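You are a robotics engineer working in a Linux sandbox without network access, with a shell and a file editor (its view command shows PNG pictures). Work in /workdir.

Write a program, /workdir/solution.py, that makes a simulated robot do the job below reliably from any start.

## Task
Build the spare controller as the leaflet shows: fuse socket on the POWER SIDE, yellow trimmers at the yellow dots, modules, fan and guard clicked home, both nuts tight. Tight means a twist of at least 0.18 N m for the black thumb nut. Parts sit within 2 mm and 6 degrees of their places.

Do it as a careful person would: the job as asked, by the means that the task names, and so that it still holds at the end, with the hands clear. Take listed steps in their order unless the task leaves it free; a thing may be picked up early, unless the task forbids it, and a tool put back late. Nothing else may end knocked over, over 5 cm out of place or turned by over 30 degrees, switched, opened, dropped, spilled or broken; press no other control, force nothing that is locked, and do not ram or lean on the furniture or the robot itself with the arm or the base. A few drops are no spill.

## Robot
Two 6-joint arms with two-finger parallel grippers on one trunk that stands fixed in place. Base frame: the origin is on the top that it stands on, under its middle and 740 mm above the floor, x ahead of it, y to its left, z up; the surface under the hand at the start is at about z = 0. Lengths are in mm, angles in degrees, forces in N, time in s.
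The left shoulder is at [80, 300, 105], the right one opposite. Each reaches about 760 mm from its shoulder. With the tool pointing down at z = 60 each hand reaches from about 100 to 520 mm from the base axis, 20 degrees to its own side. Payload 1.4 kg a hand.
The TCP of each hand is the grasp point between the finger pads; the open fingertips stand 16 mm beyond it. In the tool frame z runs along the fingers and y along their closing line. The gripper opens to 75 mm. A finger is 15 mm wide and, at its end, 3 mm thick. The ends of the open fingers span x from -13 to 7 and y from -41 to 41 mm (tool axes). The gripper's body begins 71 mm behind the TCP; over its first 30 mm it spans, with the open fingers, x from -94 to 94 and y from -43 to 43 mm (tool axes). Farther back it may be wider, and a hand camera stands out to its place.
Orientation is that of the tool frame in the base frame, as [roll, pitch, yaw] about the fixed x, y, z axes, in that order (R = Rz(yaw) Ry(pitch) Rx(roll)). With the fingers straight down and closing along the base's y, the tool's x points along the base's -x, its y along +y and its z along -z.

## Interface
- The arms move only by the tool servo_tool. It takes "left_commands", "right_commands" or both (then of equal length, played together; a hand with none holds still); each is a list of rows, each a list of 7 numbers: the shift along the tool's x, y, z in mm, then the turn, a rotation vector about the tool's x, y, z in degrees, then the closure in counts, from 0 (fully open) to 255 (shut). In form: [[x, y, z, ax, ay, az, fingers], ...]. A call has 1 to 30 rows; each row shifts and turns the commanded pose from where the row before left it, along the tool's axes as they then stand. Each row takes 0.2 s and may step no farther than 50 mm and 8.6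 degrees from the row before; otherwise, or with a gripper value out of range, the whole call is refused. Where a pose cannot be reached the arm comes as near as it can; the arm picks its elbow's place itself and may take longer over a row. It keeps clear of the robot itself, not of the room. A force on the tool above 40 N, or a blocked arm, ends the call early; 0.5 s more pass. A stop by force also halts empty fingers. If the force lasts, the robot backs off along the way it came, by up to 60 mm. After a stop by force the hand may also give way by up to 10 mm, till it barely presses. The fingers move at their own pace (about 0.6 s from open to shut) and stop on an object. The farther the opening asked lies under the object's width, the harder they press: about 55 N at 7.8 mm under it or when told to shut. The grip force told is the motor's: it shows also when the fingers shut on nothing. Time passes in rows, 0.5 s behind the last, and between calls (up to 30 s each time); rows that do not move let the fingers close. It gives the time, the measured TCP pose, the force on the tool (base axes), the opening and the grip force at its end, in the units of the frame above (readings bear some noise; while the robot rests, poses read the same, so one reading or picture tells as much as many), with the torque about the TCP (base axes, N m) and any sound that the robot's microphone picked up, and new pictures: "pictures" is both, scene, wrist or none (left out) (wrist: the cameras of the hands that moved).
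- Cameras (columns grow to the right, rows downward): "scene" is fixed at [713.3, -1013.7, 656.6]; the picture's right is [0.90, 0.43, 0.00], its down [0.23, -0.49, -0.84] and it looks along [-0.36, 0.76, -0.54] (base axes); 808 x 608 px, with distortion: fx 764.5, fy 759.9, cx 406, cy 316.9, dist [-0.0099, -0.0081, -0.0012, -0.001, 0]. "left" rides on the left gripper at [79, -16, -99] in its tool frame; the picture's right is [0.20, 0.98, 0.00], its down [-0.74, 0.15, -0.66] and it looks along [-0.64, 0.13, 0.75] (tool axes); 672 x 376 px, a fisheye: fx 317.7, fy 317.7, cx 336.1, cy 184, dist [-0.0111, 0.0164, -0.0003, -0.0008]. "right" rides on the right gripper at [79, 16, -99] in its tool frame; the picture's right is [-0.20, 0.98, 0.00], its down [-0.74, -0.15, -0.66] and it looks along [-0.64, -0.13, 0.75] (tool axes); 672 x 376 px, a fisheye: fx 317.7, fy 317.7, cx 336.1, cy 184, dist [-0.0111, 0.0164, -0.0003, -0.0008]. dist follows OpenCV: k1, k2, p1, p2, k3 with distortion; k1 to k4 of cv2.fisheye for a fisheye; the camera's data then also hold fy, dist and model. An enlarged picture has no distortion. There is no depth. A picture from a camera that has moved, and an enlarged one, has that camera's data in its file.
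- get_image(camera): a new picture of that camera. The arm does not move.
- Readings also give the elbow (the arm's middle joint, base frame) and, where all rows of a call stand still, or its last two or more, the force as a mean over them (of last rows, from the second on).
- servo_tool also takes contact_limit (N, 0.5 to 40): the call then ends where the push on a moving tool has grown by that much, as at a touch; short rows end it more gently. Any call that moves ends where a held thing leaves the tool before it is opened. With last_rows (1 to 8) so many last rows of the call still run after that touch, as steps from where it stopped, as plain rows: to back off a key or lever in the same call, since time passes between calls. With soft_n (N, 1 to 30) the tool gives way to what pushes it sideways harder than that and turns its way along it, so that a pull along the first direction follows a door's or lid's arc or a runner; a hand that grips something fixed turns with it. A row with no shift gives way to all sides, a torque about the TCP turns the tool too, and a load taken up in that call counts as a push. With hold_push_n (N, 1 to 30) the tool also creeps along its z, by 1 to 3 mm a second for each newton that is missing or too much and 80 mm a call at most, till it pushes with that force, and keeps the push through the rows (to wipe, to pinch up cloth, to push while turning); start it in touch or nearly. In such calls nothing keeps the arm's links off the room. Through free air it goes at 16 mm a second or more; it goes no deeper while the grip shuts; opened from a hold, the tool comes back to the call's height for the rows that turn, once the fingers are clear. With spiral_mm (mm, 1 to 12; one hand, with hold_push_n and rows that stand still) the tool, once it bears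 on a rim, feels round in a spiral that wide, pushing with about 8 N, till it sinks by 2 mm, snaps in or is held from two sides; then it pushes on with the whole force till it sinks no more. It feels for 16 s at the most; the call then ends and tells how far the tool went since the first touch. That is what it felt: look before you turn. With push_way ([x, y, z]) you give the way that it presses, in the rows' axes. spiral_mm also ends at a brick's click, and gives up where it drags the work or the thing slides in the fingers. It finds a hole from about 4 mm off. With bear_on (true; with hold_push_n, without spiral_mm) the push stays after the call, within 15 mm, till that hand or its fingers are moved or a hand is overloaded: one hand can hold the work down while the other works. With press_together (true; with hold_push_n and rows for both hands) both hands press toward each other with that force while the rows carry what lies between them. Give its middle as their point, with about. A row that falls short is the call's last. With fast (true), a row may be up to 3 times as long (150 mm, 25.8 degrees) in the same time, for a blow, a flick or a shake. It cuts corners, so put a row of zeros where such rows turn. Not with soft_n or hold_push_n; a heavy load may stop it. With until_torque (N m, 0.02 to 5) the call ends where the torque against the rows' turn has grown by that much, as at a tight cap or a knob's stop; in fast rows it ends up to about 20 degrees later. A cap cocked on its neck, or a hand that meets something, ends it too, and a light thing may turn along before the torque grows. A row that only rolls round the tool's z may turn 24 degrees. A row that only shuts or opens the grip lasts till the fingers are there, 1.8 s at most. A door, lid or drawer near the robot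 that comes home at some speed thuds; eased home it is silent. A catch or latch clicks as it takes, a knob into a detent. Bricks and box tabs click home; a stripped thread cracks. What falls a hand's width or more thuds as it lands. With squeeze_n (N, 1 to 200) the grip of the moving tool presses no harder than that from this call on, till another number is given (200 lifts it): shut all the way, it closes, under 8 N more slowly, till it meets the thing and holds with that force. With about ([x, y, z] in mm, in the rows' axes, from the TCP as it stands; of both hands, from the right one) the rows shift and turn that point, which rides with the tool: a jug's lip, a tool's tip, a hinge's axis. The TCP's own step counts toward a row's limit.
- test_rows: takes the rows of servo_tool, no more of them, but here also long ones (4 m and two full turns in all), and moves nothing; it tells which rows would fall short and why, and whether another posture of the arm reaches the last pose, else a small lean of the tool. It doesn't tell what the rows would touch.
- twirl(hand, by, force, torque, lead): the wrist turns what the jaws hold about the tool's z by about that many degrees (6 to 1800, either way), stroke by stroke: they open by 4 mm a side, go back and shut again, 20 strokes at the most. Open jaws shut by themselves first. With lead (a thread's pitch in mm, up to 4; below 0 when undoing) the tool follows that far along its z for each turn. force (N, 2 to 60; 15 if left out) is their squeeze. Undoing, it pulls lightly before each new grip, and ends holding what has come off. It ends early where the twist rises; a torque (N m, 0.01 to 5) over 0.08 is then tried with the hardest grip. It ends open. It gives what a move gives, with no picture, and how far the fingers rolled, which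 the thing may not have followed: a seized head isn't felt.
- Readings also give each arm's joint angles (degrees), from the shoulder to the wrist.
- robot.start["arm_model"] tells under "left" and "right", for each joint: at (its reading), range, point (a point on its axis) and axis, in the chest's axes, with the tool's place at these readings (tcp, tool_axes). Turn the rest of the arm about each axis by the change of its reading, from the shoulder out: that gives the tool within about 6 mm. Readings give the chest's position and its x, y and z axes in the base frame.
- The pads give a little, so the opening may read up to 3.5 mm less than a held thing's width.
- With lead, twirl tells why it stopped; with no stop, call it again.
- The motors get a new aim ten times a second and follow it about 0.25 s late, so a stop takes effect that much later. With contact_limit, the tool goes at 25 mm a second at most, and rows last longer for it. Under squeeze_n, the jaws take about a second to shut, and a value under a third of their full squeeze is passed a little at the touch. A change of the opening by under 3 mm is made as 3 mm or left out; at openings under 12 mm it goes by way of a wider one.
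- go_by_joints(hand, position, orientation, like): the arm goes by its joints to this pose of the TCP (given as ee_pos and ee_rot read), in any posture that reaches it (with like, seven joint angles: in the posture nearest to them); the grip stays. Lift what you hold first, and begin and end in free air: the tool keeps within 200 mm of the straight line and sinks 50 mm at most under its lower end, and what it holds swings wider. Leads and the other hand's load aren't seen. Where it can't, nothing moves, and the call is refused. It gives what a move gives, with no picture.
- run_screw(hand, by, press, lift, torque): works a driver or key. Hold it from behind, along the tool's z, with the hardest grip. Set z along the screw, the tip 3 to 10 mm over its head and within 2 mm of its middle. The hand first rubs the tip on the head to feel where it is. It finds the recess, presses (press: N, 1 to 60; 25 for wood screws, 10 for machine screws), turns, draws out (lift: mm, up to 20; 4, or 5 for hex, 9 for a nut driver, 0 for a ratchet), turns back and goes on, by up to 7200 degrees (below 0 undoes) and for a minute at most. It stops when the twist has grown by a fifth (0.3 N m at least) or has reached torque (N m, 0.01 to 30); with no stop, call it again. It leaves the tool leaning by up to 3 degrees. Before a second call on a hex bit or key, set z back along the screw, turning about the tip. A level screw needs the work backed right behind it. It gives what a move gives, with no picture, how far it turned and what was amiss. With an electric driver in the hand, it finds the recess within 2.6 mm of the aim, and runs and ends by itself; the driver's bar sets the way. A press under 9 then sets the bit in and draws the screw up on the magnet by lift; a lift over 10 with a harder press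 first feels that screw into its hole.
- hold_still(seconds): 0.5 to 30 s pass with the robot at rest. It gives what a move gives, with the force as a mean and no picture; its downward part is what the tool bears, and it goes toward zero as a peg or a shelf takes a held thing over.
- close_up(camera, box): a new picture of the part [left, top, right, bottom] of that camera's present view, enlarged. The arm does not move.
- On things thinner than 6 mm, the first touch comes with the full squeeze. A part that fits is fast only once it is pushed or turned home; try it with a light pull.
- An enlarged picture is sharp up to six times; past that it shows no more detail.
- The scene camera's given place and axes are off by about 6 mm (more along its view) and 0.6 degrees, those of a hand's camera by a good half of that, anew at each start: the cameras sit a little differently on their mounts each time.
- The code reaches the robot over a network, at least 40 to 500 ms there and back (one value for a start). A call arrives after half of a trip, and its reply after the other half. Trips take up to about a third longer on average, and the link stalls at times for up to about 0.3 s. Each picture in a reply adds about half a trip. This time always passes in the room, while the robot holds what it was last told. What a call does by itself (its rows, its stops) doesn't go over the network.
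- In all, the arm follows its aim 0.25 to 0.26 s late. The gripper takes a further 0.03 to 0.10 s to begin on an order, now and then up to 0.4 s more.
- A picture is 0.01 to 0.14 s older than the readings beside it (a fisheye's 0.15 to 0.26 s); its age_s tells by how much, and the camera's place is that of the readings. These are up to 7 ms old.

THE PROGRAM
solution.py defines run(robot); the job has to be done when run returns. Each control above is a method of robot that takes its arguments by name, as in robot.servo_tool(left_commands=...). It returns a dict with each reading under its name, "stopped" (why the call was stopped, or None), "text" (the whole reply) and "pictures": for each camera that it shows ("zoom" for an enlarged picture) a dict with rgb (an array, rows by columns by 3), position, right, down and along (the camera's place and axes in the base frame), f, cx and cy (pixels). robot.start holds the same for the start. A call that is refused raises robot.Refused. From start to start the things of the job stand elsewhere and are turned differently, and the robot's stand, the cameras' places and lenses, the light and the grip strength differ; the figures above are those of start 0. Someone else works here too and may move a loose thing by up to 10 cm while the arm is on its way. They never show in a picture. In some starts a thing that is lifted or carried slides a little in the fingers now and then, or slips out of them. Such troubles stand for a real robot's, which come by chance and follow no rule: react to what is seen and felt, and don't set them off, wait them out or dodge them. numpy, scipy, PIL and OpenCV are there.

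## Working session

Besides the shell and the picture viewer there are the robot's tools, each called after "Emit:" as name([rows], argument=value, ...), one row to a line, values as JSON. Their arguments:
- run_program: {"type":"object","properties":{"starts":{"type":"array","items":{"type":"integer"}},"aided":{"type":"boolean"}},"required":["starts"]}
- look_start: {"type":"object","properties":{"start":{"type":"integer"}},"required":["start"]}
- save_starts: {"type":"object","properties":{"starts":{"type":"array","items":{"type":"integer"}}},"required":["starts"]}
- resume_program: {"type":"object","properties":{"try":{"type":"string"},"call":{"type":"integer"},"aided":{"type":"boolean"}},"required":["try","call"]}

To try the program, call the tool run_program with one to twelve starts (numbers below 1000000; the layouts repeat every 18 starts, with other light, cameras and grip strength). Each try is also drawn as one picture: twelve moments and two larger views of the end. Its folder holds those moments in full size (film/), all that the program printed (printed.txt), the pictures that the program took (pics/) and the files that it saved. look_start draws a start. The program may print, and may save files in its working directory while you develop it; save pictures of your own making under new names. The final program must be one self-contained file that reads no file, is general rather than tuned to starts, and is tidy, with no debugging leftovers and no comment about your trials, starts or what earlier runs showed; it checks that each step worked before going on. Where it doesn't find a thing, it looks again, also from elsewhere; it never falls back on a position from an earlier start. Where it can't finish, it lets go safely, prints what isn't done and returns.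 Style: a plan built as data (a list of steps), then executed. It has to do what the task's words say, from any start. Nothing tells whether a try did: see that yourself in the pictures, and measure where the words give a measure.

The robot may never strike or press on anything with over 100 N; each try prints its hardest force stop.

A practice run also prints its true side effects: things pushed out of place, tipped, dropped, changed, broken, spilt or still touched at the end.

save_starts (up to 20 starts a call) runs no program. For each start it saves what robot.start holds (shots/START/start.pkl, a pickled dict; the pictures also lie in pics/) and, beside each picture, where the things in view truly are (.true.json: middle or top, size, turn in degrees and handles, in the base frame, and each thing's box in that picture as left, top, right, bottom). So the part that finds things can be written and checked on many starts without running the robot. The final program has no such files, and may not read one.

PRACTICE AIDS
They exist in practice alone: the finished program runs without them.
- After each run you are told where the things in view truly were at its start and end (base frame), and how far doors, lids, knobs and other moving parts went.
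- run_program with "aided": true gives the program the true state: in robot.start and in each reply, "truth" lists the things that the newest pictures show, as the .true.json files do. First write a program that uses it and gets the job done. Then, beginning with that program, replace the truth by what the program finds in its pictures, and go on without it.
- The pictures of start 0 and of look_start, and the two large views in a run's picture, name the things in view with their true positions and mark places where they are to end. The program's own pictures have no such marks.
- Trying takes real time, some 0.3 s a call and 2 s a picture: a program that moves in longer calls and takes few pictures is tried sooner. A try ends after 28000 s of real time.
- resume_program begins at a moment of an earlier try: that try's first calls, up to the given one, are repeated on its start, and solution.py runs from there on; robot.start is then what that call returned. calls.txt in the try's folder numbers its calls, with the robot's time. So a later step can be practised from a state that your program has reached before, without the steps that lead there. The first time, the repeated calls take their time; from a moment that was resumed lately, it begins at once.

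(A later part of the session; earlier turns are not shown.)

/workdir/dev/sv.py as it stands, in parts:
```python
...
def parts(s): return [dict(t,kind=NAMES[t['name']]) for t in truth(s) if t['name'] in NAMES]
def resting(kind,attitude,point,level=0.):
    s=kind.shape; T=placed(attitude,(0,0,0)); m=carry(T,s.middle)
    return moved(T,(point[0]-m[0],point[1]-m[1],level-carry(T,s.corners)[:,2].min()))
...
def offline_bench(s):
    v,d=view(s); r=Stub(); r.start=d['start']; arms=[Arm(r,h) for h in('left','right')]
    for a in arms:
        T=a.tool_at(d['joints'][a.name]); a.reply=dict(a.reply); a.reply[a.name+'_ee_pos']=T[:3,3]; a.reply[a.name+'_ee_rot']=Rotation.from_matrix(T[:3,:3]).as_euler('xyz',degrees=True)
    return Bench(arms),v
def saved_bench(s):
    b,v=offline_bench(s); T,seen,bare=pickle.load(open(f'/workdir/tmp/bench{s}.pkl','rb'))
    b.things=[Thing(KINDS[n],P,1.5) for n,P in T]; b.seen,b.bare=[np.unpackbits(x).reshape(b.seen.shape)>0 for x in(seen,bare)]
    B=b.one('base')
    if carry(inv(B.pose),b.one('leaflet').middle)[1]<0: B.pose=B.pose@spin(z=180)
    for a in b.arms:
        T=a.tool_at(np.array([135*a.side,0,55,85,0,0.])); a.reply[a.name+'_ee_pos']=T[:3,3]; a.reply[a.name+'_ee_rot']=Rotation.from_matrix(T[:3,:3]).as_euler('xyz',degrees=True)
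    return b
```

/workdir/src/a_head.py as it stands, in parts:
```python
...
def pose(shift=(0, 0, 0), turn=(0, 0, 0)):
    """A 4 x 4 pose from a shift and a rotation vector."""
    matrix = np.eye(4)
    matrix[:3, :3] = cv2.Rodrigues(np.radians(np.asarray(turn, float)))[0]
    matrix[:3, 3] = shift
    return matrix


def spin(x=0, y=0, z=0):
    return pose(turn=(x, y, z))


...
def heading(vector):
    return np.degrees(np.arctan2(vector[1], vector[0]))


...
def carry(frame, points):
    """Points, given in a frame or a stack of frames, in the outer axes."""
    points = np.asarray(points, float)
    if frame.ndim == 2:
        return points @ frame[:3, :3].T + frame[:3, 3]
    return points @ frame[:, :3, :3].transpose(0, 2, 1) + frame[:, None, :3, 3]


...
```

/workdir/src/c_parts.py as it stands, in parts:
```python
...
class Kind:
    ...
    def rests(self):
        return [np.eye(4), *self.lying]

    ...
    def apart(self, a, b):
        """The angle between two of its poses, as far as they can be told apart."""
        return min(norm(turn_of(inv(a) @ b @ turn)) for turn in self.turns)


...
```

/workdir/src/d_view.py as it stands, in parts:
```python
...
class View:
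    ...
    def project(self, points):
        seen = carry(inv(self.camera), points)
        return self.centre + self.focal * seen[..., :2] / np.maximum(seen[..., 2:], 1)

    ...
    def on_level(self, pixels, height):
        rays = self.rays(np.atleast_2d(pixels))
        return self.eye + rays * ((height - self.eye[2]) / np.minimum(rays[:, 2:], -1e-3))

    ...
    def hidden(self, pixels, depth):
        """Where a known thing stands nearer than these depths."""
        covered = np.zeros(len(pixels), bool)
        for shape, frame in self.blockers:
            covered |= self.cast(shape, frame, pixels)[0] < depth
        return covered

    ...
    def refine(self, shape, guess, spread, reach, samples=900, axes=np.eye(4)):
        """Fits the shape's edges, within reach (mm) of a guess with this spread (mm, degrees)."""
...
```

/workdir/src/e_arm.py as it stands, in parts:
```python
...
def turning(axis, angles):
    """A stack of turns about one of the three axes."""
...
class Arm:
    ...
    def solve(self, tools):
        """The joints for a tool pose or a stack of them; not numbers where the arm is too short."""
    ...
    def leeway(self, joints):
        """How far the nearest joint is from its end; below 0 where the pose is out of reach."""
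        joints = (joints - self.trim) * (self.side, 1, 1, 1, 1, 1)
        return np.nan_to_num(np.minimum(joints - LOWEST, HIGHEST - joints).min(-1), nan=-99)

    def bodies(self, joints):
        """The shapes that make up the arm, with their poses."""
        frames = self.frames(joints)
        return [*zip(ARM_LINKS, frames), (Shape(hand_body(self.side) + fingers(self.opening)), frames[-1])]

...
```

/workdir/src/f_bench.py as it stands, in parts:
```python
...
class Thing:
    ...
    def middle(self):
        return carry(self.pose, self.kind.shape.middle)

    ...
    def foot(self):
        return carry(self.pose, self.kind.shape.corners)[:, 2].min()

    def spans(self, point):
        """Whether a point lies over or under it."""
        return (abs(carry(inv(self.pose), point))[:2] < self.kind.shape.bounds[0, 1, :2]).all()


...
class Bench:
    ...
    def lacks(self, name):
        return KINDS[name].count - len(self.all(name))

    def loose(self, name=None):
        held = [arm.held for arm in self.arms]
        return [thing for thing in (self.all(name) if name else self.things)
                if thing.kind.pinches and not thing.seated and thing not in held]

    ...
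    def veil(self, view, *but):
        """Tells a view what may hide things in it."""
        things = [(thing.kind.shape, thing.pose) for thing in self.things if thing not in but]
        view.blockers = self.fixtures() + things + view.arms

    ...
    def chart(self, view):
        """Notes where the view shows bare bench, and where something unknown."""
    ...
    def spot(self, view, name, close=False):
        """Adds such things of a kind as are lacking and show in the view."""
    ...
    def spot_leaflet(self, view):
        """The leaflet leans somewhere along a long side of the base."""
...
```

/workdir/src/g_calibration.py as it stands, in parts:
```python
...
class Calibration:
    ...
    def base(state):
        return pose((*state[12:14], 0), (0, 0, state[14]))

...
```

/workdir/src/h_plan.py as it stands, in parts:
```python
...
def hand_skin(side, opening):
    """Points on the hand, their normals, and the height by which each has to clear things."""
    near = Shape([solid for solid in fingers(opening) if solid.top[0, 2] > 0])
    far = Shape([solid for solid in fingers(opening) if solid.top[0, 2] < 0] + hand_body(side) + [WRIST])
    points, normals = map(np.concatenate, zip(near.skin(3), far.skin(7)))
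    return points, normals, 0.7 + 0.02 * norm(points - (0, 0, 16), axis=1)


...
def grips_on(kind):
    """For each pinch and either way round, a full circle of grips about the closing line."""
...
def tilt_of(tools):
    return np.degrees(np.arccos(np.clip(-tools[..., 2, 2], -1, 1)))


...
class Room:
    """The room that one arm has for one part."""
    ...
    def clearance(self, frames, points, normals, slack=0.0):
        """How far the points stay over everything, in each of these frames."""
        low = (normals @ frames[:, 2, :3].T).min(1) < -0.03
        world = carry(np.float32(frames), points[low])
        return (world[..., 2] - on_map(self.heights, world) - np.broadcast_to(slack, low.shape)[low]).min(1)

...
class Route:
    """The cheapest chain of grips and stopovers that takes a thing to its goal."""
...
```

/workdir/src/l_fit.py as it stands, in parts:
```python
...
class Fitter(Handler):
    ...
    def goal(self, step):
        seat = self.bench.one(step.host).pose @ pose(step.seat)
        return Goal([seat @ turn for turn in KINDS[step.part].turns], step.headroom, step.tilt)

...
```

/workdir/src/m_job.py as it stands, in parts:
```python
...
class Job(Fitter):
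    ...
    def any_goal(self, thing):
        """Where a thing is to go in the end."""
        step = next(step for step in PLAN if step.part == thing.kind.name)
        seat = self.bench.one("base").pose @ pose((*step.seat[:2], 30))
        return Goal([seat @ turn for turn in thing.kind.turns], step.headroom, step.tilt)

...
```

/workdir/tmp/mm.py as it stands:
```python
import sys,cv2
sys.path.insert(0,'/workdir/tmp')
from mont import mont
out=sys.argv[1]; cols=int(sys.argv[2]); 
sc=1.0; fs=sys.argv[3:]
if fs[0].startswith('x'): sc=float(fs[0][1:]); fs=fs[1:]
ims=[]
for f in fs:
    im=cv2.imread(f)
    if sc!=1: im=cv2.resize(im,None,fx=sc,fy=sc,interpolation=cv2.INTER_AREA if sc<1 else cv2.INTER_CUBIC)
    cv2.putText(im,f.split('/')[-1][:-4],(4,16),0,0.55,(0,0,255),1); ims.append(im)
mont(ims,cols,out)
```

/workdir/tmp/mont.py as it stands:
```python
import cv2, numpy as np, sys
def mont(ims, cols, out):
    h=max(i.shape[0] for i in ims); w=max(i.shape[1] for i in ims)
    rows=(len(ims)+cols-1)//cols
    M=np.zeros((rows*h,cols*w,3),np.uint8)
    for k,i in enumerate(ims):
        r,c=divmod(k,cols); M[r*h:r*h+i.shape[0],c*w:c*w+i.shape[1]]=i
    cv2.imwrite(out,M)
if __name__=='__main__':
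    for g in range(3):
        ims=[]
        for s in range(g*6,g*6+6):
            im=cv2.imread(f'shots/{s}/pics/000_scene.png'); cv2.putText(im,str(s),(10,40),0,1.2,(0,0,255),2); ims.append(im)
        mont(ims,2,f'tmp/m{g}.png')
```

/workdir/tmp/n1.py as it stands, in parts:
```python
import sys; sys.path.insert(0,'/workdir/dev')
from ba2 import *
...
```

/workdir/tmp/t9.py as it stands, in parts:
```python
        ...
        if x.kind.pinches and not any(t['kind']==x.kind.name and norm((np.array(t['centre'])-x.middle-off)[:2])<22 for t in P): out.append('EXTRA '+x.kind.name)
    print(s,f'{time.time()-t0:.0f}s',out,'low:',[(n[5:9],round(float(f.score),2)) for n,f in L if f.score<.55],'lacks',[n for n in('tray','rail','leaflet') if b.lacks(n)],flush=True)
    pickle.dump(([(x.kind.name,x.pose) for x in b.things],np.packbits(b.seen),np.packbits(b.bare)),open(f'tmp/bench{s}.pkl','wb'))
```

Emit:
resume_program(try="029_start11", call=732)

```text
start 11: the program ran to its end; ended at 1353 s after 95 calls; force stops 0; side effects: none; picture: runs/031_start11/film.png
truly, at the start (base frame, mm): circuit board middle [138.0, 111.0, 10.0], turned 88.0 degrees; blue hood middle [385.0, 349.0, 23.0], turned -83.0 degrees; motor driver middle [463.0, -218.0, 8.0], turned -82.0 degrees; motor driver middle [234.0, -72.0, 8.0], turned 163.0 degrees; motor driver middle [149.0, -6.0, 8.0], turned -174.0 degrees; motor driver middle [460.0, -285.0, 8.0], turned 175.0 degrees; motor driver middle [103.0, -56.0, 8.0], turned -154.0 degrees; red fuse middle [361.0, -64.0, 4.0], turned 137.0 degrees; terminal block middle [475.0, -39.0, 7.0], turned -132.0 degrees; radio module middle [155.0, -110.0, 8.0], turned 161.0 degrees; black fan middle [436.0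, -109.0, 10.0], turned 170.0 degrees; white fan guard middle [382.0, -337.0, 5.0], turned 111.0 degrees; black thumb nut middle [418.0, 102.0, 8.0], turned -90.0 degrees; black thumb nut middle [451.0, 23.0, 8.0], turned 155.0 degrees; t-shaped letter middle [345.0, -455.0, 9.0], turned 175.0 degrees; l-shaped letter middle [260.0, -455.0, 9.0], turned 80.0 degrees
truly, at the end (base frame, mm): circuit board middle [294.0, 50.0, 20.0], turned -90.0 degrees; blue hood middle [294.0, 49.0, 39.0], turned -90.0 degrees; black fan middle [294.0, 49.0, 61.0], turned -90.0 degrees; white fan guard middle [294.0, 49.0, 69.0], turned -90.0 degrees; black thumb nut middle [418.0, 102.0, 8.0], turned -90.0 degrees; black thumb nut middle [295.0, -18.0, 58.0], turned -173.0 degrees; leaflet middle [614.0, 50.0, 133.0], turned -90.0 degrees
```

```bash
cd /workdir; grep -v -E ' lag |spot |sight' runs/031_start11/log.txt | cut -c1-200
```

```text
734 begin 0.77x0.82/0.84 [   0.6   -0.4    6.3    0.8    0.1   45.5   -0.2   -0.3   17.2  -50.4 1148.8    4.7]
734 range  [-93.9  17.5 -50.3  13.3  -9.3  10.4  31.3  11.6  73.5  15.6]
737 back  [ -6.    2.6  -2.5   0.7 -93.7  37.8  -0.4   2.    6.5]
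739 look 0.85x0.86/1.00 [  -0.5   -1.4    6.4    0.6    0.6   -0.    -4.5   -0.1   21.1  -93.7 1155.1   12. ]
740 shut  [  1.    0.1  -1.2  -1.  -93.9  23.9  -0.2   1.5   6.7]
741 stroke  [ 6.  -0.1  1.4  0.3 72.8 23.7  0.4 -6.1  6.9]
743 back  [ -1.    1.8  -3.2   0.7 -93.9  37.8   0.5   2.7   6.7]
744 shut  [  0.    1.2   0.3   0.1 -93.9  23.9   0.1   2.5   6.5]
745 stroke  [ 5.   0.6  1.9  0.5 73.2 23.7  0.5 -5.8  6.4]
747 back  [ -5.    1.2  -1.5  -0.6 -93.9  37.8  -0.1   4.1   6.4]
749 look 0.82x0.87/1.00 [  -0.1   -0.5    4.9    0.6    0.6    0.9   -5.8   -0.2   21.6  -93.9 1183.2   40. ]
750 shut  [  0.    1.1  -1.2   0.2 -94.1  23.9  -0.1   3.4   6.4]
751 stroke  [ 9.   2.9 -3.   1.7 73.2 23.7  0.3 -6.8  6.5]
753 back  [ -2.   -0.8   1.1  -0.8 -93.6  37.8   1.6   4.5   4.8]
754 shut  [  3.    2.2  -1.3  -0.5 -93.8  23.9  -0.1   3.9   5. ]
755 stroke  [ 5.   1.7 -0.9 -0.8 72.9 23.7  0.4 -7.8  5.2]
757 back  [ -2.    2.4  -2.1   1.3 -93.8  37.8  -0.5   2.7   4.7]
759 look 0.80x0.87/1.00 [  -0.4   -0.7    4.2    0.7    0.5   46.5   -4.7    0.    20.7  -93.8 1212.2   68.5]
760 shut  [  1.    0.4  -0.7  -0.4 -94.   23.9  -0.1   2.9   4.1]
761 stroke  [ 8.   2.3 -0.3  1.  72.9 23.7  0.4 -6.1  4.3]
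763 back  [  0.    2.2  -1.1   0.  -93.7  37.8  -2.    3.8   5. ]
764 shut  [  0.    1.1  -2.1   0.6 -93.9  23.9  -0.1   3.9   4.7]
765 stroke  [ 5.   2.7 -2.4  0.6 72.5 23.7  0.4 -7.9  5.1]
767 back  [ -5.    1.3  -1.8   1.2 -93.9  37.8  -0.4   2.8   4.4]
769 look 0.83x0.86/1.00 [   0.3   -0.     3.5    0.7    0.6    1.3   -5.1   -0.3   21.2  -93.9 1240.    97.7]
770 shut  [ -2.    1.1  -0.9   0.4 -94.   23.9  -0.2   2.6   4.3]
771 stroke  [ 7.   3.5 -1.8  2.3 73.4 23.7  0.3 -6.7  4.5]
773 back  [ -8.    1.4  -1.5   1.  -93.9  37.8  -1.2   2.5   4.7]
774 shut  [ -1.    1.6  -2.1   0.1 -94.   23.9  -0.3   2.    4.5]
775 stroke  [ 7.   1.7 -2.8  1.5 72.7 23.7  0.2 -6.8  4.8]
777 back  [ -5.    3.   -2.9   0.6 -93.9  37.8  -1.3   3.7   4.1]
779 look 0.83x0.87/1.00 [   0.    -0.7    2.6    0.6    0.6    3.7   -6.     0.8   21.7  -93.9 1268.2  128.2]
780 shut  [  2.    1.6  -1.8   0.7 -94.2  24.1  -0.3   3.2   3.7]
781 stroke  [ 5.  -0.5  2.7 -0.3 72.9 23.9  0.6 -6.9  3.3]
783 back  [ -2.    2.5  -3.6   0.3 -94.   37.8  -2.2   3.4   2.6]
784 shut  [  3.    0.9  -1.5   0.4 -94.2  23.9  -0.1   3.6   2.7]
785 stroke  [ 4.   1.9 -0.1  0.3 72.6 23.7  0.3 -7.4  3. ]
787 back  [ -6.    1.7  -2.4   0.4 -94.1  37.8  -3.5   4.4   3.1]
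789 look 0.80x0.86/1.00 [   0.2   -0.3    1.6    0.7    0.3   46.9   -5.7    3.    21.6  -94.1 1297.   161.6]
790 shut  [  0.    0.4  -0.2   0.  -94.3  23.9  -0.1   4.3   2.8]
791 stroke  [ 4.   2.   1.2  0.3 72.6 23.7  0.4 -7.1  2.5]
793 back  [  0.    0.9  -2.1   0.2 -93.8  37.8  -2.8   3.9   2.8]
795 look 0.82x0.86/1.00 [   0.1   -0.8    1.3    0.2    0.7    3.    -7.     2.1   21.6  -93.8 1312.3  178.5]
796 shut  [ -1.   -0.2  -1.8   1.5 -93.9  24.1  -0.1   3.7   2.6]
797 stroke  [17.   1.1  2.1  0.  72.  23.7  0.8 -7.6  2.4]
799 back  [  1.    2.3  -1.8   0.  -94.1  37.8  -1.7   3.7   0.8]
801 look 0.83x0.85/1.00 [  -0.7   -0.7    1.1    1.3    0.4    2.7   -5.7    1.4   19.8  -94.1 1327.7  197.3]
802 shut  [  7.    0.9  -1.3   0.  -94.1  24.1  -0.4   3.2   0.5]
803    >  servo_tool stopped in row 3 (left hand): the torque grew by the amount asked; the commanded pose is now the measured one STOPPED stopped in row 3 (left hand): the torque grew by the amount a
803 stroke  [-10.    1.1  -0.7   1.3 -85.   23.9   1.2   4.3   0.5]
806 back  [ -1.    2.4  -2.3   0.3 -93.8  37.8   1.    1.3   0.9]
808 look 0.32x0.73/0.94 [  -0.4   -0.9   -0.4    0.2   -0.5   -1.4   -4.2   -0.5   21.7  -93.8 1334.7  206. ]
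809 shut  [ -9.    2.1  -2.    0.5 -94.   24.8   0.1   1.2   0.6]
809 CHECKPOINT nut nearly  [wall 208 cpu 19] 
810 step 7.5  [ 16.   -3.1   2.3  -0.4 -87.7  23.9   0.6   0.9   0.3]
811 step 15.0  [ 39.   -1.3   0.4   0.7 -81.1  23.9   1.    0.5   0.6]
812 step 22.5  [ 41.   -2.6   2.    0.2 -74.2  23.9   1.8   2.    0.2]
813 step 30.0  [ 57.   -4.1   4.5  -0.7 -67.7  23.9   2.2   2.    0.1]
814 step 37.5  [ 59.   -3.6   2.5  -0.1 -60.8  23.9   2.8   1.9   0.5]
815 step 45.0  [ 63.   -2.2   2.   -0.5 -54.2  23.9   2.9   1.6   0.6]
816 step 52.5  [ 83.   -2.3  -0.3   1.3 -47.7  23.9   3.3   1.5   0.8]
817 step 60.0  [ 90.   -1.4   0.6  -0.1 -41.5  24.1   3.5   0.8   0.7]
818 step 67.5  [ 97.   -2.5   3.1  -0.2 -35.   24.1   3.7   0.6   0.6]
819 step 75.0  [ 87.   -2.6   2.2   0.8 -27.8  25.    5.1   0.5   0.4]
820 step 82.5  [ 73.   -4.4   5.    0.3 -20.1  25.6   6.6  -0.1   0.5]
821 step 90.0  [ 41.   -3.6   3.9  -0.2 -12.1  25.4   8.6  -0.9   0.6]
822 step 97.5  [22.  -2.1  3.3  0.5 -3.9 24.8 10.6 -2.7  0.7]
823 step 105.0  [30.  -1.5  4.4  0.5  2.2 23.9 11.8 -4.   0.8]
824 step 112.5  [69.   1.2  2.6  0.2  7.3 23.9 10.5 -4.3  1.2]
825 step 120.0  [89.   1.5 -1.5  1.7 12.8 24.1 11.3 -5.3  1.6]
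826 step 127.5  [70.  -2.1  3.6  1.4 20.3 24.8 11.9 -8.1  1.1]
827    >  servo_tool stopped in row 1 (left hand): the held thing left the tool; the commanded pose is now the measured one STOPPED stopped in row 1 (left hand): the held thing left the tool; the comm
827 step 135.0  [  3.    0.3   0.3   0.1  31.    0.   19.9 -17.6  10.5]
```

```bash
cd /workdir
cat > tmp/p1.py <<'E'
import sys; sys.path.insert(0,'/workdir/dev')
from sv import *
rng=np.random.default_rng(0)
for s in eval(sys.argv[1]):
    if not os.path.exists(f'tmp/bench{s}.pkl'): continue
    b=saved_bench(s); base=b.one('base'); B=base.pose; out=[]; t0=time.time(); base.seated=True
    for a in b.arms: a.calibrated=True
    job=Job.__new__(Job); job.bench=b; job.arms=b.arms
    for x in b.loose():
        if base.spans(x.middle):
            r=Route(b,x,job.any_goal(x),rng,False); out.append(f'evict {x.kind.name[:3]} {r.cost:.1f}'); x.pose=r.stops[-1][np.argmin(r.worth[-len(r.stops[-1]):])]
    for st in PLAN:
        L=b.loose(st.part); n=st.part
        if not L or not b.all(st.host): out.append(n[:3]+' -'); continue
        g=job.goal(st); x=min(L,key=lambda e:norm(e.middle-g.poses[0][:3,3])); r=Route(b,x,g,rng)
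        out.append(f'{n[:3]} {r.cost:.1f}'+(r.room.arm.name[0] if r.cost<99 else f'!!{min(norm(x.middle[:2]-a.foot[:2]) for a in b.arms):.0f},{r.worth.min():.1f}'))
        x.pose=g.poses[0]; x.seated=True; x.error=1
        if n=='nut':
            G=pose((0,0,5))@spin(x=180)@pose(-FINGER_TIP); T=g.poses[0]@turning(2,np.arange(0,360,5.))@G
            out.append(str([int((a.leeway(a.solve(T))>3).sum()*5) for a in b.arms]))
    print(s%18,f'{time.time()-t0:.0f}s',' '.join(out),flush=True)
E
export OMP_NUM_THREADS=1; (python3 tmp/p1.py "range(100,109)" > tmp/o1.txt 2>&1 & python3 tmp/p1.py "range(109,118)" > tmp/o2.txt 2>&1; wait); cat tmp/o1.txt tmp/o2.txt; python3 tmp/mm.py tmp/a.png 2 x0.6 runs/031_start11/v/{0801_look,0808_look}.jpg
```

```text
10 51s evict dri 3.7 boa 1.2l dri 2.5l dri 3.8l dri 2.9l dri 2.6l dri 3.8l rad 2.8r ter 2.9l fus - hoo 1.4l fan 1.0l gua 1.0l nut 1.0l [250, 0] nut 1.0l [250, 0]
11 35s boa 1.1l dri 3.8r dri 3.9r dri 3.7r dri 2.8r dri 3.9r rad 2.9l ter 2.7r fus inf!!392,1.2 hoo 1.1l fan 1.2r gua 1.2r nut 1.0l [245, 0] nut 2.1l [240, 240]
13 42s boa 1.0r dri 3.6r dri 3.6r dri 2.4r dri 2.9r dri 2.7r rad 5.0r ter 2.9r fus 1.0r hoo 1.1r fan 2.3r gua 2.4r nut 1.6r [0, 245] nut 1.0r [0, 240]
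14 45s boa 1.3r dri 3.6r dri 3.5r dri 4.9r dri 3.7r dri - rad 3.8r ter 3.6r fus inf!!263,1.1 hoo 1.1r fan 2.3r gua inf!!689,1.3 nut 1.0r [0, 240] nut 1.0r [0, 240]
15 54s evict ter 3.6 boa 1.0r dri 2.8r dri 3.6r dri 2.6r dri 2.6r dri 2.9r rad 3.8r ter 2.4r fus inf!!394,1.1 hoo 2.3l fan 1.2r gua 3.0r nut 1.0r [0, 245] nut 1.0r [0, 240]
16 9s evict dri 3.6 boa - dri - dri - dri - dri - dri - rad - ter - fus - hoo 1.1r fan 3.5r gua inf!!703,1.3 nut 1.0r [0, 240] nut 1.0r [0, 240]
17 48s evict dri 3.5 boa 1.2r dri 2.4r dri 3.6r dri 3.7r dri 3.9r dri 3.9r rad 3.5r ter 2.5r fus 3.6r hoo 1.1r fan 3.4r gua inf!!652,1.3 nut 1.6r [0, 240] nut 2.3r [0, 240]
0 53s evict dri 3.7 evict dri inf boa 1.0r dri 2.3r dri 3.7r dri 2.4r dri 3.9r dri inf!!710,1.3 rad 2.6r ter 3.6r fus inf!!285,1.1 hoo 1.1r fan 3.4r gua 2.4r nut 2.0r [0, 245] nut 1.0r [0, 240]
1 20s evict ter 2.5 boa 1.2r dri 2.5r dri - dri - dri - dri - rad - ter 2.4l fus - hoo - fan - gua - nut - nut -
2 46s boa 1.1r dri 4.3r dri 3.6r dri 4.0r dri 3.5r dri inf!!594,1.3 rad 3.7r ter 2.8r fus 3.7r hoo 1.1r fan 3.4r gua 3.4r nut 1.0r [0, 245] nut 2.2r [0, 240]
3 24s boa 1.0l dri 2.9l dri 2.5l dri 3.9l dri 2.5l dri - rad 2.5l ter - fus inf!!161,1.1 hoo 1.5l fan 1.0l gua 1.0l nut 1.0l [240, 0] nut 1.0l [245, 0]
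4 31s boa 1.0l dri 2.7l dri 3.8l dri 5.9l dri 2.5l dri - rad - ter 3.6l fus 3.8l hoo 2.6l fan 1.0l gua 1.0l nut 1.6l [245, 0] nut 1.0l [245, 0]
5 4s boa - dri - dri - dri - dri - dri - rad - ter - fus - hoo 1.1l fan 2.2r gua 1.2r nut 1.0l [240, 10] nut 1.1l [240, 240]
7 48s boa 1.0r dri 2.5r dri 3.5r dri 5.6r dri 2.5r dri 3.8r rad 2.5r ter 2.9r fus inf!!274,1.1 hoo 1.1r fan 3.5r gua inf!!669,1.3 nut 1.2r [0, 245] nut inf!!488,1.1 [0, 240]
8 51s evict dri 3.5 boa 1.1r dri 3.6r dri 3.6r dri 2.5r dri 3.9r dri 2.6r rad inf!!694,1.2 ter inf!!663,1.2 fus inf!!335,1.1 hoo 1.1r fan 2.3r gua inf!!698,1.3 nut 1.0r [0, 240] nut 2.3r [0, 240]
9 44s evict dri 3.7 boa 1.0r dri 2.5r dri 3.7r dri 2.4r dri 2.7r dri 6.0r rad 3.8r ter 3.9r fus inf!!275,1.1 hoo 1.1r fan 2.4r gua 2.4r nut 1.0r [0, 240] nut 1.2r [0, 240]
```

View /workdir/tmp/a.png

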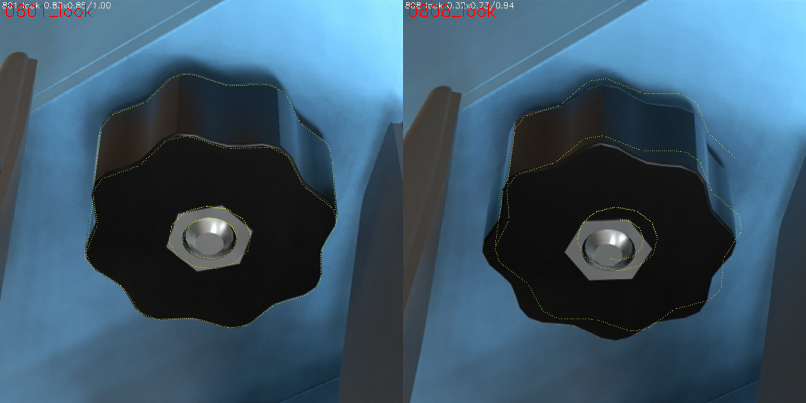

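```bash
cd /workdir; cat > tmp/q5.py <<'E'
import sys; sys.path.insert(0,'/workdir/dev')
from sv import *
F=np.array([(60,300),(60,-300)])
for s in range(18):
    out=[]
    for t in parts(s):
        d=norm(F-t['centre'][:2],axis=1); k=d.argmin()
        if d[k]>560 or d[k]<190:
            rad=heading(np.array(t['centre'][:2])-F[k]); out.append(f"{t['kind'][:4]} {d[k]:.0f}{'lr'[k]} y{(t['yaw']-rad+90)%180-90:.0f}")
    print(s,len(parts(s)),' | '.join(out))
E
python3 tmp/q5.py
```

```text
0 14 boar 162r y12 | driv 591r y51 | driv 698r y17 | guar 586r y-38
1 14 driv 641r y-29 | driv 641r y-87 | radi 583r y-15 | fan 570r y-85 | guar 703r y61
2 14 driv 612r y-65 | driv 593r y-76 | fan 582r y18 | guar 638r y-39
3 13 driv 105l y-54 | fuse 148l y30 | radi 136l y-1
4 13 hood 656l y6 | fuse 128l y60
5 14 driv 87r y-28 | radi 149r y22
6 14 hood 664l y16 | fuse 137l y-12 | radi 188l y29
7 14 driv 567r y-74 | radi 583r y47 | fan 662r y-41 | guar 667r y47
8 14 driv 611r y52 | term 655r y46 | radi 688r y68 | guar 689r y36
9 14 driv 654r y52 | term 580r y-38 | guar 600r y-55
10 14 driv 563l y-39 | fuse 180l y8
11 14 
12 14 hood 582l y-70 | driv 142l y34 | driv 163l y26 | radi 173l y-28
13 14 radi 668r y-7 | guar 590r y-22
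14 14 driv 637r y-56 | radi 596r y32 | fan 562r y59 | guar 680r y-89
15 14 driv 604r y-22 | radi 646r y-18 | guar 608r y-12
16 14 driv 642r y21 | fan 593r y17 | guar 699r y-59
17 14 driv 632r y84 | driv 568r y-12 | guar 655r y-39
```

```bash
cd /workdir; cat > tmp/q6.py <<'E'
import sys; sys.path.insert(0,'/workdir/dev')
from sv import *
b=saved_bench(111); arm=b.arms[0]; room=Room(arm,np.zeros(MAP_SIZE[::-1],np.float32))
for name in ('fuse','terminal block','radio','driver','guard'):
    k=KINDS[name]; G=grips_on(k)
    for ri,rest in enumerate(k.rests):
        F=k.resting(rest,np.array([300,0.]))
        for c in range(len(G)//120):
            gs=G[120*c:120*c+120]; T=F@np.array([g.pose for g in gs])
            if abs(T[0,2,1])>.5: continue
            cl=np.array([room.clearance(t[None],*hand_skin(1,round(gs[0].width+8)))[0] if tilt_of(t)<70 else -9 for t in T]); ok=cl>0
            sg=tilt_of(T)*np.sign(-T[:,2,0]); clean=np.array([g.clean for g in gs])
            if c%2==0 or ri: print(name,'rest',ri,'circle',c,'clear',(sg[ok].min().round(),sg[ok].max().round()) if ok.any() else None,'clean',(sg[ok&clean].min().round(),sg[ok&clean].max().round()) if (ok&clean).any() else None)
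print(b.one('fuse').pose)
E
python3 tmp/q6.py | sed 's/np.float64//g'
```

```text
fuse rest 0 circle 0 clear ((-39.0), (51.0)) clean ((-39.0), (51.0))
fuse rest 0 circle 2 clear ((-36.0), (51.0)) clean ((-36.0), (51.0))
fuse rest 1 circle 0 clear ((-33.0), (48.0)) clean ((-33.0), (48.0))
fuse rest 1 circle 1 clear ((-33.0), (48.0)) clean ((-33.0), (48.0))
fuse rest 1 circle 4 clear ((-33.0), (48.0)) clean ((-33.0), (48.0))
fuse rest 1 circle 5 clear ((-33.0), (48.0)) clean ((-33.0), (48.0))
terminal block rest 0 circle 0 clear ((-39.0), (51.0)) clean ((-39.0), (51.0))
terminal block rest 0 circle 2 clear ((-39.0), (51.0)) clean ((-39.0), (51.0))
terminal block rest 1 circle 0 clear ((-33.0), (48.0)) clean ((-33.0), (48.0))
terminal block rest 1 circle 1 clear ((-33.0), (48.0)) clean ((-33.0), (48.0))
terminal block rest 1 circle 4 clear ((-33.0), (48.0)) clean ((-33.0), (48.0))
terminal block rest 1 circle 5 clear ((-33.0), (48.0)) clean ((-33.0), (48.0))
radio rest 0 circle 0 clear ((-39.0), (51.0)) clean ((-39.0), (51.0))
radio rest 0 circle 2 clear ((-39.0), (51.0)) clean ((-39.0), (51.0))
radio rest 0 circle 4 clear ((-33.0), (48.0)) clean ((-33.0), (48.0))
radio rest 1 circle 0 clear ((-33.0), (48.0)) clean ((-33.0), (6.0))
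radio rest 1 circle 1 clear ((-33.0), (48.0)) clean ((30.0), (48.0))
radio rest 1 circle 4 clear ((-33.0), (48.0)) clean ((-33.0), (48.0))
radio rest 1 circle 5 clear ((-33.0), (48.0)) clean ((-33.0), (48.0))
radio rest 1 circle 6 clear ((-33.0), (48.0)) clean ((-33.0), (48.0))
radio rest 1 circle 7 clear ((-33.0), (48.0)) clean ((-33.0), (48.0))
driver rest 0 circle 0 clear ((-39.0), (51.0)) clean ((-39.0), (51.0))
driver rest 0 circle 2 clear ((-42.0), (54.0)) clean ((-42.0), (54.0))
driver rest 0 circle 4 clear ((-33.0), (48.0)) clean ((-33.0), (48.0))
driver rest 1 circle 2 clear ((-34.0), (47.0)) clean ((-34.0), (8.0))
driver rest 1 circle 3 clear ((-35.0), (49.0)) clean ((22.0), (49.0))
driver rest 1 circle 4 clear ((-34.0), (47.0)) clean ((-34.0), (47.0))
driver rest 1 circle 5 clear ((-35.0), (49.0)) clean ((-35.0), (49.0))
driver rest 1 circle 6 clear ((-33.0), (48.0)) clean ((-33.0), (48.0))
driver rest 1 circle 7 clear ((-33.0), (48.0)) clean ((-33.0), (48.0))
driver rest 2 circle 2 clear ((-35.0), (49.0)) clean ((22.0), (49.0))
driver rest 2 circle 3 clear ((-34.0), (47.0)) clean ((-34.0), (8.0))
driver rest 2 circle 4 clear ((-35.0), (49.0)) clean ((-35.0), (49.0))
driver rest 2 circle 5 clear ((-34.0), (47.0)) clean ((-34.0), (47.0))
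driver rest 2 circle 6 clear ((-33.0), (48.0)) clean ((-33.0), (48.0))
driver rest 2 circle 7 clear ((-33.0), (48.0)) clean ((-33.0), (48.0))
guard rest 0 circle 0 clear ((-33.0), (48.0)) clean ((-33.0), (48.0))
[[ -0.01   0.01   1.   142.44]
 [  1.     0.     0.01 431.98]
 [ -0.     1.    -0.01   2.99]
 [  0.     0.     0.     1.  ]]
```

```bash
cd /workdir; cat tmp/t9.py; python3 - <<'E'
import sys; sys.path.insert(0,'/workdir/dev')
from sv import *
for t in parts(8): print(t)
E
```

```text
import sys; sys.path.insert(0,'/workdir/dev')
import lib
from sv import *
L=[]
lib.DEV=lambda tag,v=None,fits=(),data=None,quiet=False: L.append((tag,fits[0][1]))
for s in eval(sys.argv[1]):
    t0=time.time(); b,v=offline_bench(s); L.clear()
    b.spot(v,'hood'); b.spot(v,'base')
    if b.lacks('base'): print(s,'no base'); continue
    B=b.one('base').pose; f=v.refine(BASE,B,(5,5),2); c=Calibration(b.arms,v.camera,B); c.add(v,f); v.camera=c.observer(c.state); b.things=[Thing(KINDS['base'],c.base(c.state))]
    b.spot_leaflet(v)
    for n in SPOTTING_ORDER: b.spot(v,n)
    b.chart(v); P=parts(s); out=[]
    off=np.median([min((np.array(t['centre'])-x.middle for x in b.all(t['kind'])),key=norm) for t in P if b.all(t['kind'])],0)
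    for t in P:
        if not any(norm((np.array(t['centre'])-x.middle-off)[:2])<22 for x in b.all(t['kind'])): out.append('MISS '+t['kind']+('(hidden)' if v.hidden(v.project(np.array([t['centre']])-off),np.array([norm(v.eye-t['centre'])-40]))[0] else ''))
    for x in b.things:
        if x.kind.pinches and not any(t['kind']==x.kind.name and norm((np.array(t['centre'])-x.middle-off)[:2])<22 for t in P): out.append('EXTRA '+x.kind.name)
    print(s,f'{time.time()-t0:.0f}s',out,'low:',[(n[5:9],round(float(f.score),2)) for n,f in L if f.score<.55],'lacks',[n for n in('tray','rail','leaflet') if b.lacks(n)],flush=True)
    pickle.dump(([(x.kind.name,x.pose) for x in b.things],np.packbits(b.seen),np.packbits(b.bare)),open(f'tmp/bench{s}.pkl','wb'))
{'name': 'circuit board', 'centre': [176.0, -143.0, 10.0], 'size': [156.0, 96.0, 20.0], 'yaw': 172.0, 'tilt': 0, 'foot_top_z': [0.0, 20.0], 'box': [415, -174, 575, -97], 'kind': 'board'}
{'name': 'blue hood', 'centre': [323.0, 38.0, 23.0], 'size': [166.0, 106.0, 45.0], 'yaw': -42.0, 'tilt': 0, 'foot_top_z': [0.0, 45.0], 'box': [571, -99, 692, 89], 'kind': 'hood'}
{'name': 'motor driver', 'centre': [665.0, -216.0, 8.0], 'size': [16.0, 22.0, 24.0], 'yaw': -120.0, 'tilt': 94, 'foot_top_z': [-1.0, 17.0], 'kind': 'driver'}
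{'name': 'motor driver', 'centre': [502.0, -249.0, 8.0], 'size': [16.0, 22.0, 24.0], 'yaw': 70.0, 'tilt': 94, 'foot_top_z': [-1.0, 17.0], 'box': [403, 174, 428, 205], 'kind': 'driver'}
{'name': 'motor driver', 'centre': [495.0, -444.0, 8.0], 'size': [16.0, 22.0, 24.0], 'yaw': -164.0, 'tilt': 94, 'foot_top_z': [-1.0, 17.0], 'box': [202, 200, 219, 218], 'kind': 'driver'}
{'name': 'motor driver', 'centre': [386.0, -138.0, 12.0], 'size': [16.0, 22.0, 24.0], 'yaw': -54.0, 'tilt': 94, 'foot_top_z': [3.0, 21.0], 'box': [517, 18, 566, 65], 'kind': 'driver'}
{'name': 'motor driver', 'centre': [448.0, -104.0, 8.0], 'size': [16.0, 22.0, 24.0], 'yaw': 122.0, 'tilt': 94, 'foot_top_z': [-1.0, 17.0], 'box': [552, 94, 588, 131], 'kind': 'driver'}
{'name': 'red fuse', 'centre': [382.0, -368.0, 4.0], 'size': [19.0, 7.0, 21.0], 'yaw': 6.0, 'tilt': 90, 'foot_top_z': [0.0, 7.0], 'box': [222, 74, 258, 106], 'kind': 'fuse'}
{'name': 'terminal block', 'centre': [715.0, -301.0, 7.0], 'size': [22.0, 13.0, 22.0], 'yaw': -134.0, 'tilt': 90, 'foot_top_z': [0.0, 13.0], 'box': [378, 308, 401, 326], 'kind': 'terminal block'}
{'name': 'radio module', 'centre': [742.0, -390.0, 8.0], 'size': [25.0, 16.0, 20.0], 'yaw': 60.0, 'tilt': 90, 'foot_top_z': [0.0, 16.0], 'box': [322, 327, 339, 341], 'kind': 'radio'}
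{'name': 'black fan', 'centre': [580.0, -218.0, 10.0], 'size': [50.0, 50.0, 20.0], 'yaw': 136.0, 'tilt': 0, 'foot_top_z': [0.0, 20.0], 'box': [420, 231, 440, 266], 'kind': 'fan'}
{'name': 'white fan guard', 'centre': [739.0, -186.0, 5.0], 'size': [56.0, 56.0, 10.0], 'yaw': -134.0, 'tilt': 0, 'foot_top_z': [0.0, 10.0], 'kind': 'guard'}
{'name': 'black thumb nut', 'centre': [407.0, -52.0, 8.0], 'size': [27.0, 27.0, 15.0], 'yaw': 1.0, 'tilt': 0, 'foot_top_z': [0.0, 15.0], 'box': [599, 42, 636, 85], 'kind': 'nut'}
{'name': 'black thumb nut', 'centre': [495.0, -73.0, 8.0], 'size': [27.0, 27.0, 15.0], 'yaw': 8.0, 'tilt': 0, 'foot_top_z': [0.0, 15.0], 'box': [574, 138, 602, 168], 'kind': 'nut'}
```

```bash
cd /workdir; cat > tmp/t9.py <<'E'
import sys; sys.path.insert(0,'/workdir/dev')
import lib
from sv import *
L=[]
lib.DEV=lambda tag,v=None,fits=(),data=None,quiet=False: L.append((tag,fits[0][1]))
for s in eval(sys.argv[1]):
    t0=time.time(); b,v=offline_bench(s); L.clear()
    for a in b.arms: v.arms+=a.bodies(a.joints)
    b.spot(v,'hood'); b.spot(v,'base')
    if b.lacks('base'): print(s,'no base'); continue
    base=b.one('base'); b.veil(v,base); seen=v.refine(BASE,base.pose,(10,3),3).pose
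    point=v.on_level(v.project(carry(seen,10*UP)),10)[0]
    base.pose,base.seated=pose(point*(1,1,0),(0,0,heading(seen[:3,0]))),True; b.things=[base]
    b.spot_leaflet(v)
    for n in SPOTTING_ORDER: b.spot(v,n)
    b.chart(v); P=parts(s); out=[]
    off=np.median([min((np.array(t['centre'])-x.middle for x in b.all(t['kind'])),key=norm) for t in P if b.all(t['kind'])],0)*(1,1,0)
    for x in b.loose():
        if not any(t['kind']==x.kind.name and norm((np.array(t['centre'])-x.middle-off)[:2])<22 for t in P): out.append('EXTRA '+x.kind.name); b.things.remove(x)
    for t in P:
        k=KINDS[t['kind']]; c=np.array(t['centre'])-off; m=[x for x in b.all(t['kind']) if norm((c-x.middle)[:2])<22]
        if not m: out.append('MISS '+t['kind']+('(hidden)' if v.hidden(v.project(c[None]),np.array([norm(v.eye-c)-40]))[0] else ''))
        if k.name in('board','hood') and m: continue
        if m:
            x=m[0]; c=x.middle; b.things.remove(x); err=abs(np.degrees(np.arccos(x.pose[2,2]))-t['tilt'])
            if err>20: out.append(f'ATT {k.name}')
        opts=[spin(z=t['yaw']+a)@r for r in (k.lying if t['tilt']>45 else k.rests[:1]) for a in ((0,180) if k.name=='driver' else (0,))]
        att=min(opts,key=lambda o:k.apart(o,x.pose)) if m else opts[0]
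        if m and k.apart(att,x.pose)>25: out.append(f'YAW {k.name} {k.apart(att,x.pose):.0f}')
        b.things.append(Thing(k,k.resting(att,c,max(t['foot_top_z'][0],0))))
        if not m: b.bare[tuple(slice(int(q-45),int(q+45)) for q in (c[:2]-MAP_CORNER)[::-1])]=True
    print(s%18,f'{time.time()-t0:.0f}s',out,'low:',[(n[5:9],round(float(f.score),2)) for n,f in L if f.score<.55],'lacks',[n for n in('tray','rail','leaflet') if b.lacks(n)],flush=True)
    pickle.dump(([(x.kind.name,x.pose) for x in b.things],np.packbits(b.seen),np.packbits(b.bare)),open(f'tmp/bench{s}.pkl','wb'))
E
export OMP_NUM_THREADS=1; (python3 tmp/t9.py "range(100,109)" > tmp/o1.txt 2>&1 & python3 tmp/t9.py "range(109,118)" > tmp/o2.txt 2>&1; wait); cat tmp/o1.txt tmp/o2.txt
```

```text
10 15s ['MISS fuse(hidden)'] low: [('driv', 0.5)] lacks ['rail']
11 14s ['YAW radio 90'] low: [] lacks ['rail']
102 no base
13 14s [] low: [('tray', 0.51), ('driv', 0.55)] lacks []
14 12s ['MISS driver'] low: [] lacks ['rail']
15 13s [] low: [('boar', 0.52)] lacks ['rail']
16 13s ['MISS board(hidden)', 'YAW driver 88'] low: [('driv', 0.51), ('driv', 0.5)] lacks []
17 14s [] low: [('driv', 0.54), ('driv', 0.51), ('driv', 0.47)] lacks ['rail']
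0 16s ['YAW radio 87'] low: [] lacks []
1 10s ['MISS hood(hidden)', 'MISS driver(hidden)', 'MISS driver(hidden)', 'MISS driver(hidden)', 'MISS driver(hidden)', 'MISS fuse(hidden)', 'MISS radio(hidden)'] low: [('nut', 0.53), ('nut', 0.53)] lacks ['tray', 'rail']
2 14s ['YAW terminal block 90'] low: [] lacks ['rail']
3 16s ['EXTRA driver', 'MISS driver(hidden)', 'MISS terminal block'] low: [('hood', 0.53), ('hood', 0.53), ('tray', 0.49), ('driv', 0.53)] lacks []
Traceback (most recent call last):
  File "/workdir/tmp/t9.py", line 14, in <module>
    b.spot_leaflet(v)
    ~~~~~~~~~~~~~~^^^
  File "solution_src", line 1129, in spot_leaflet
lib.Trouble: the leaflet is not to be seen
```

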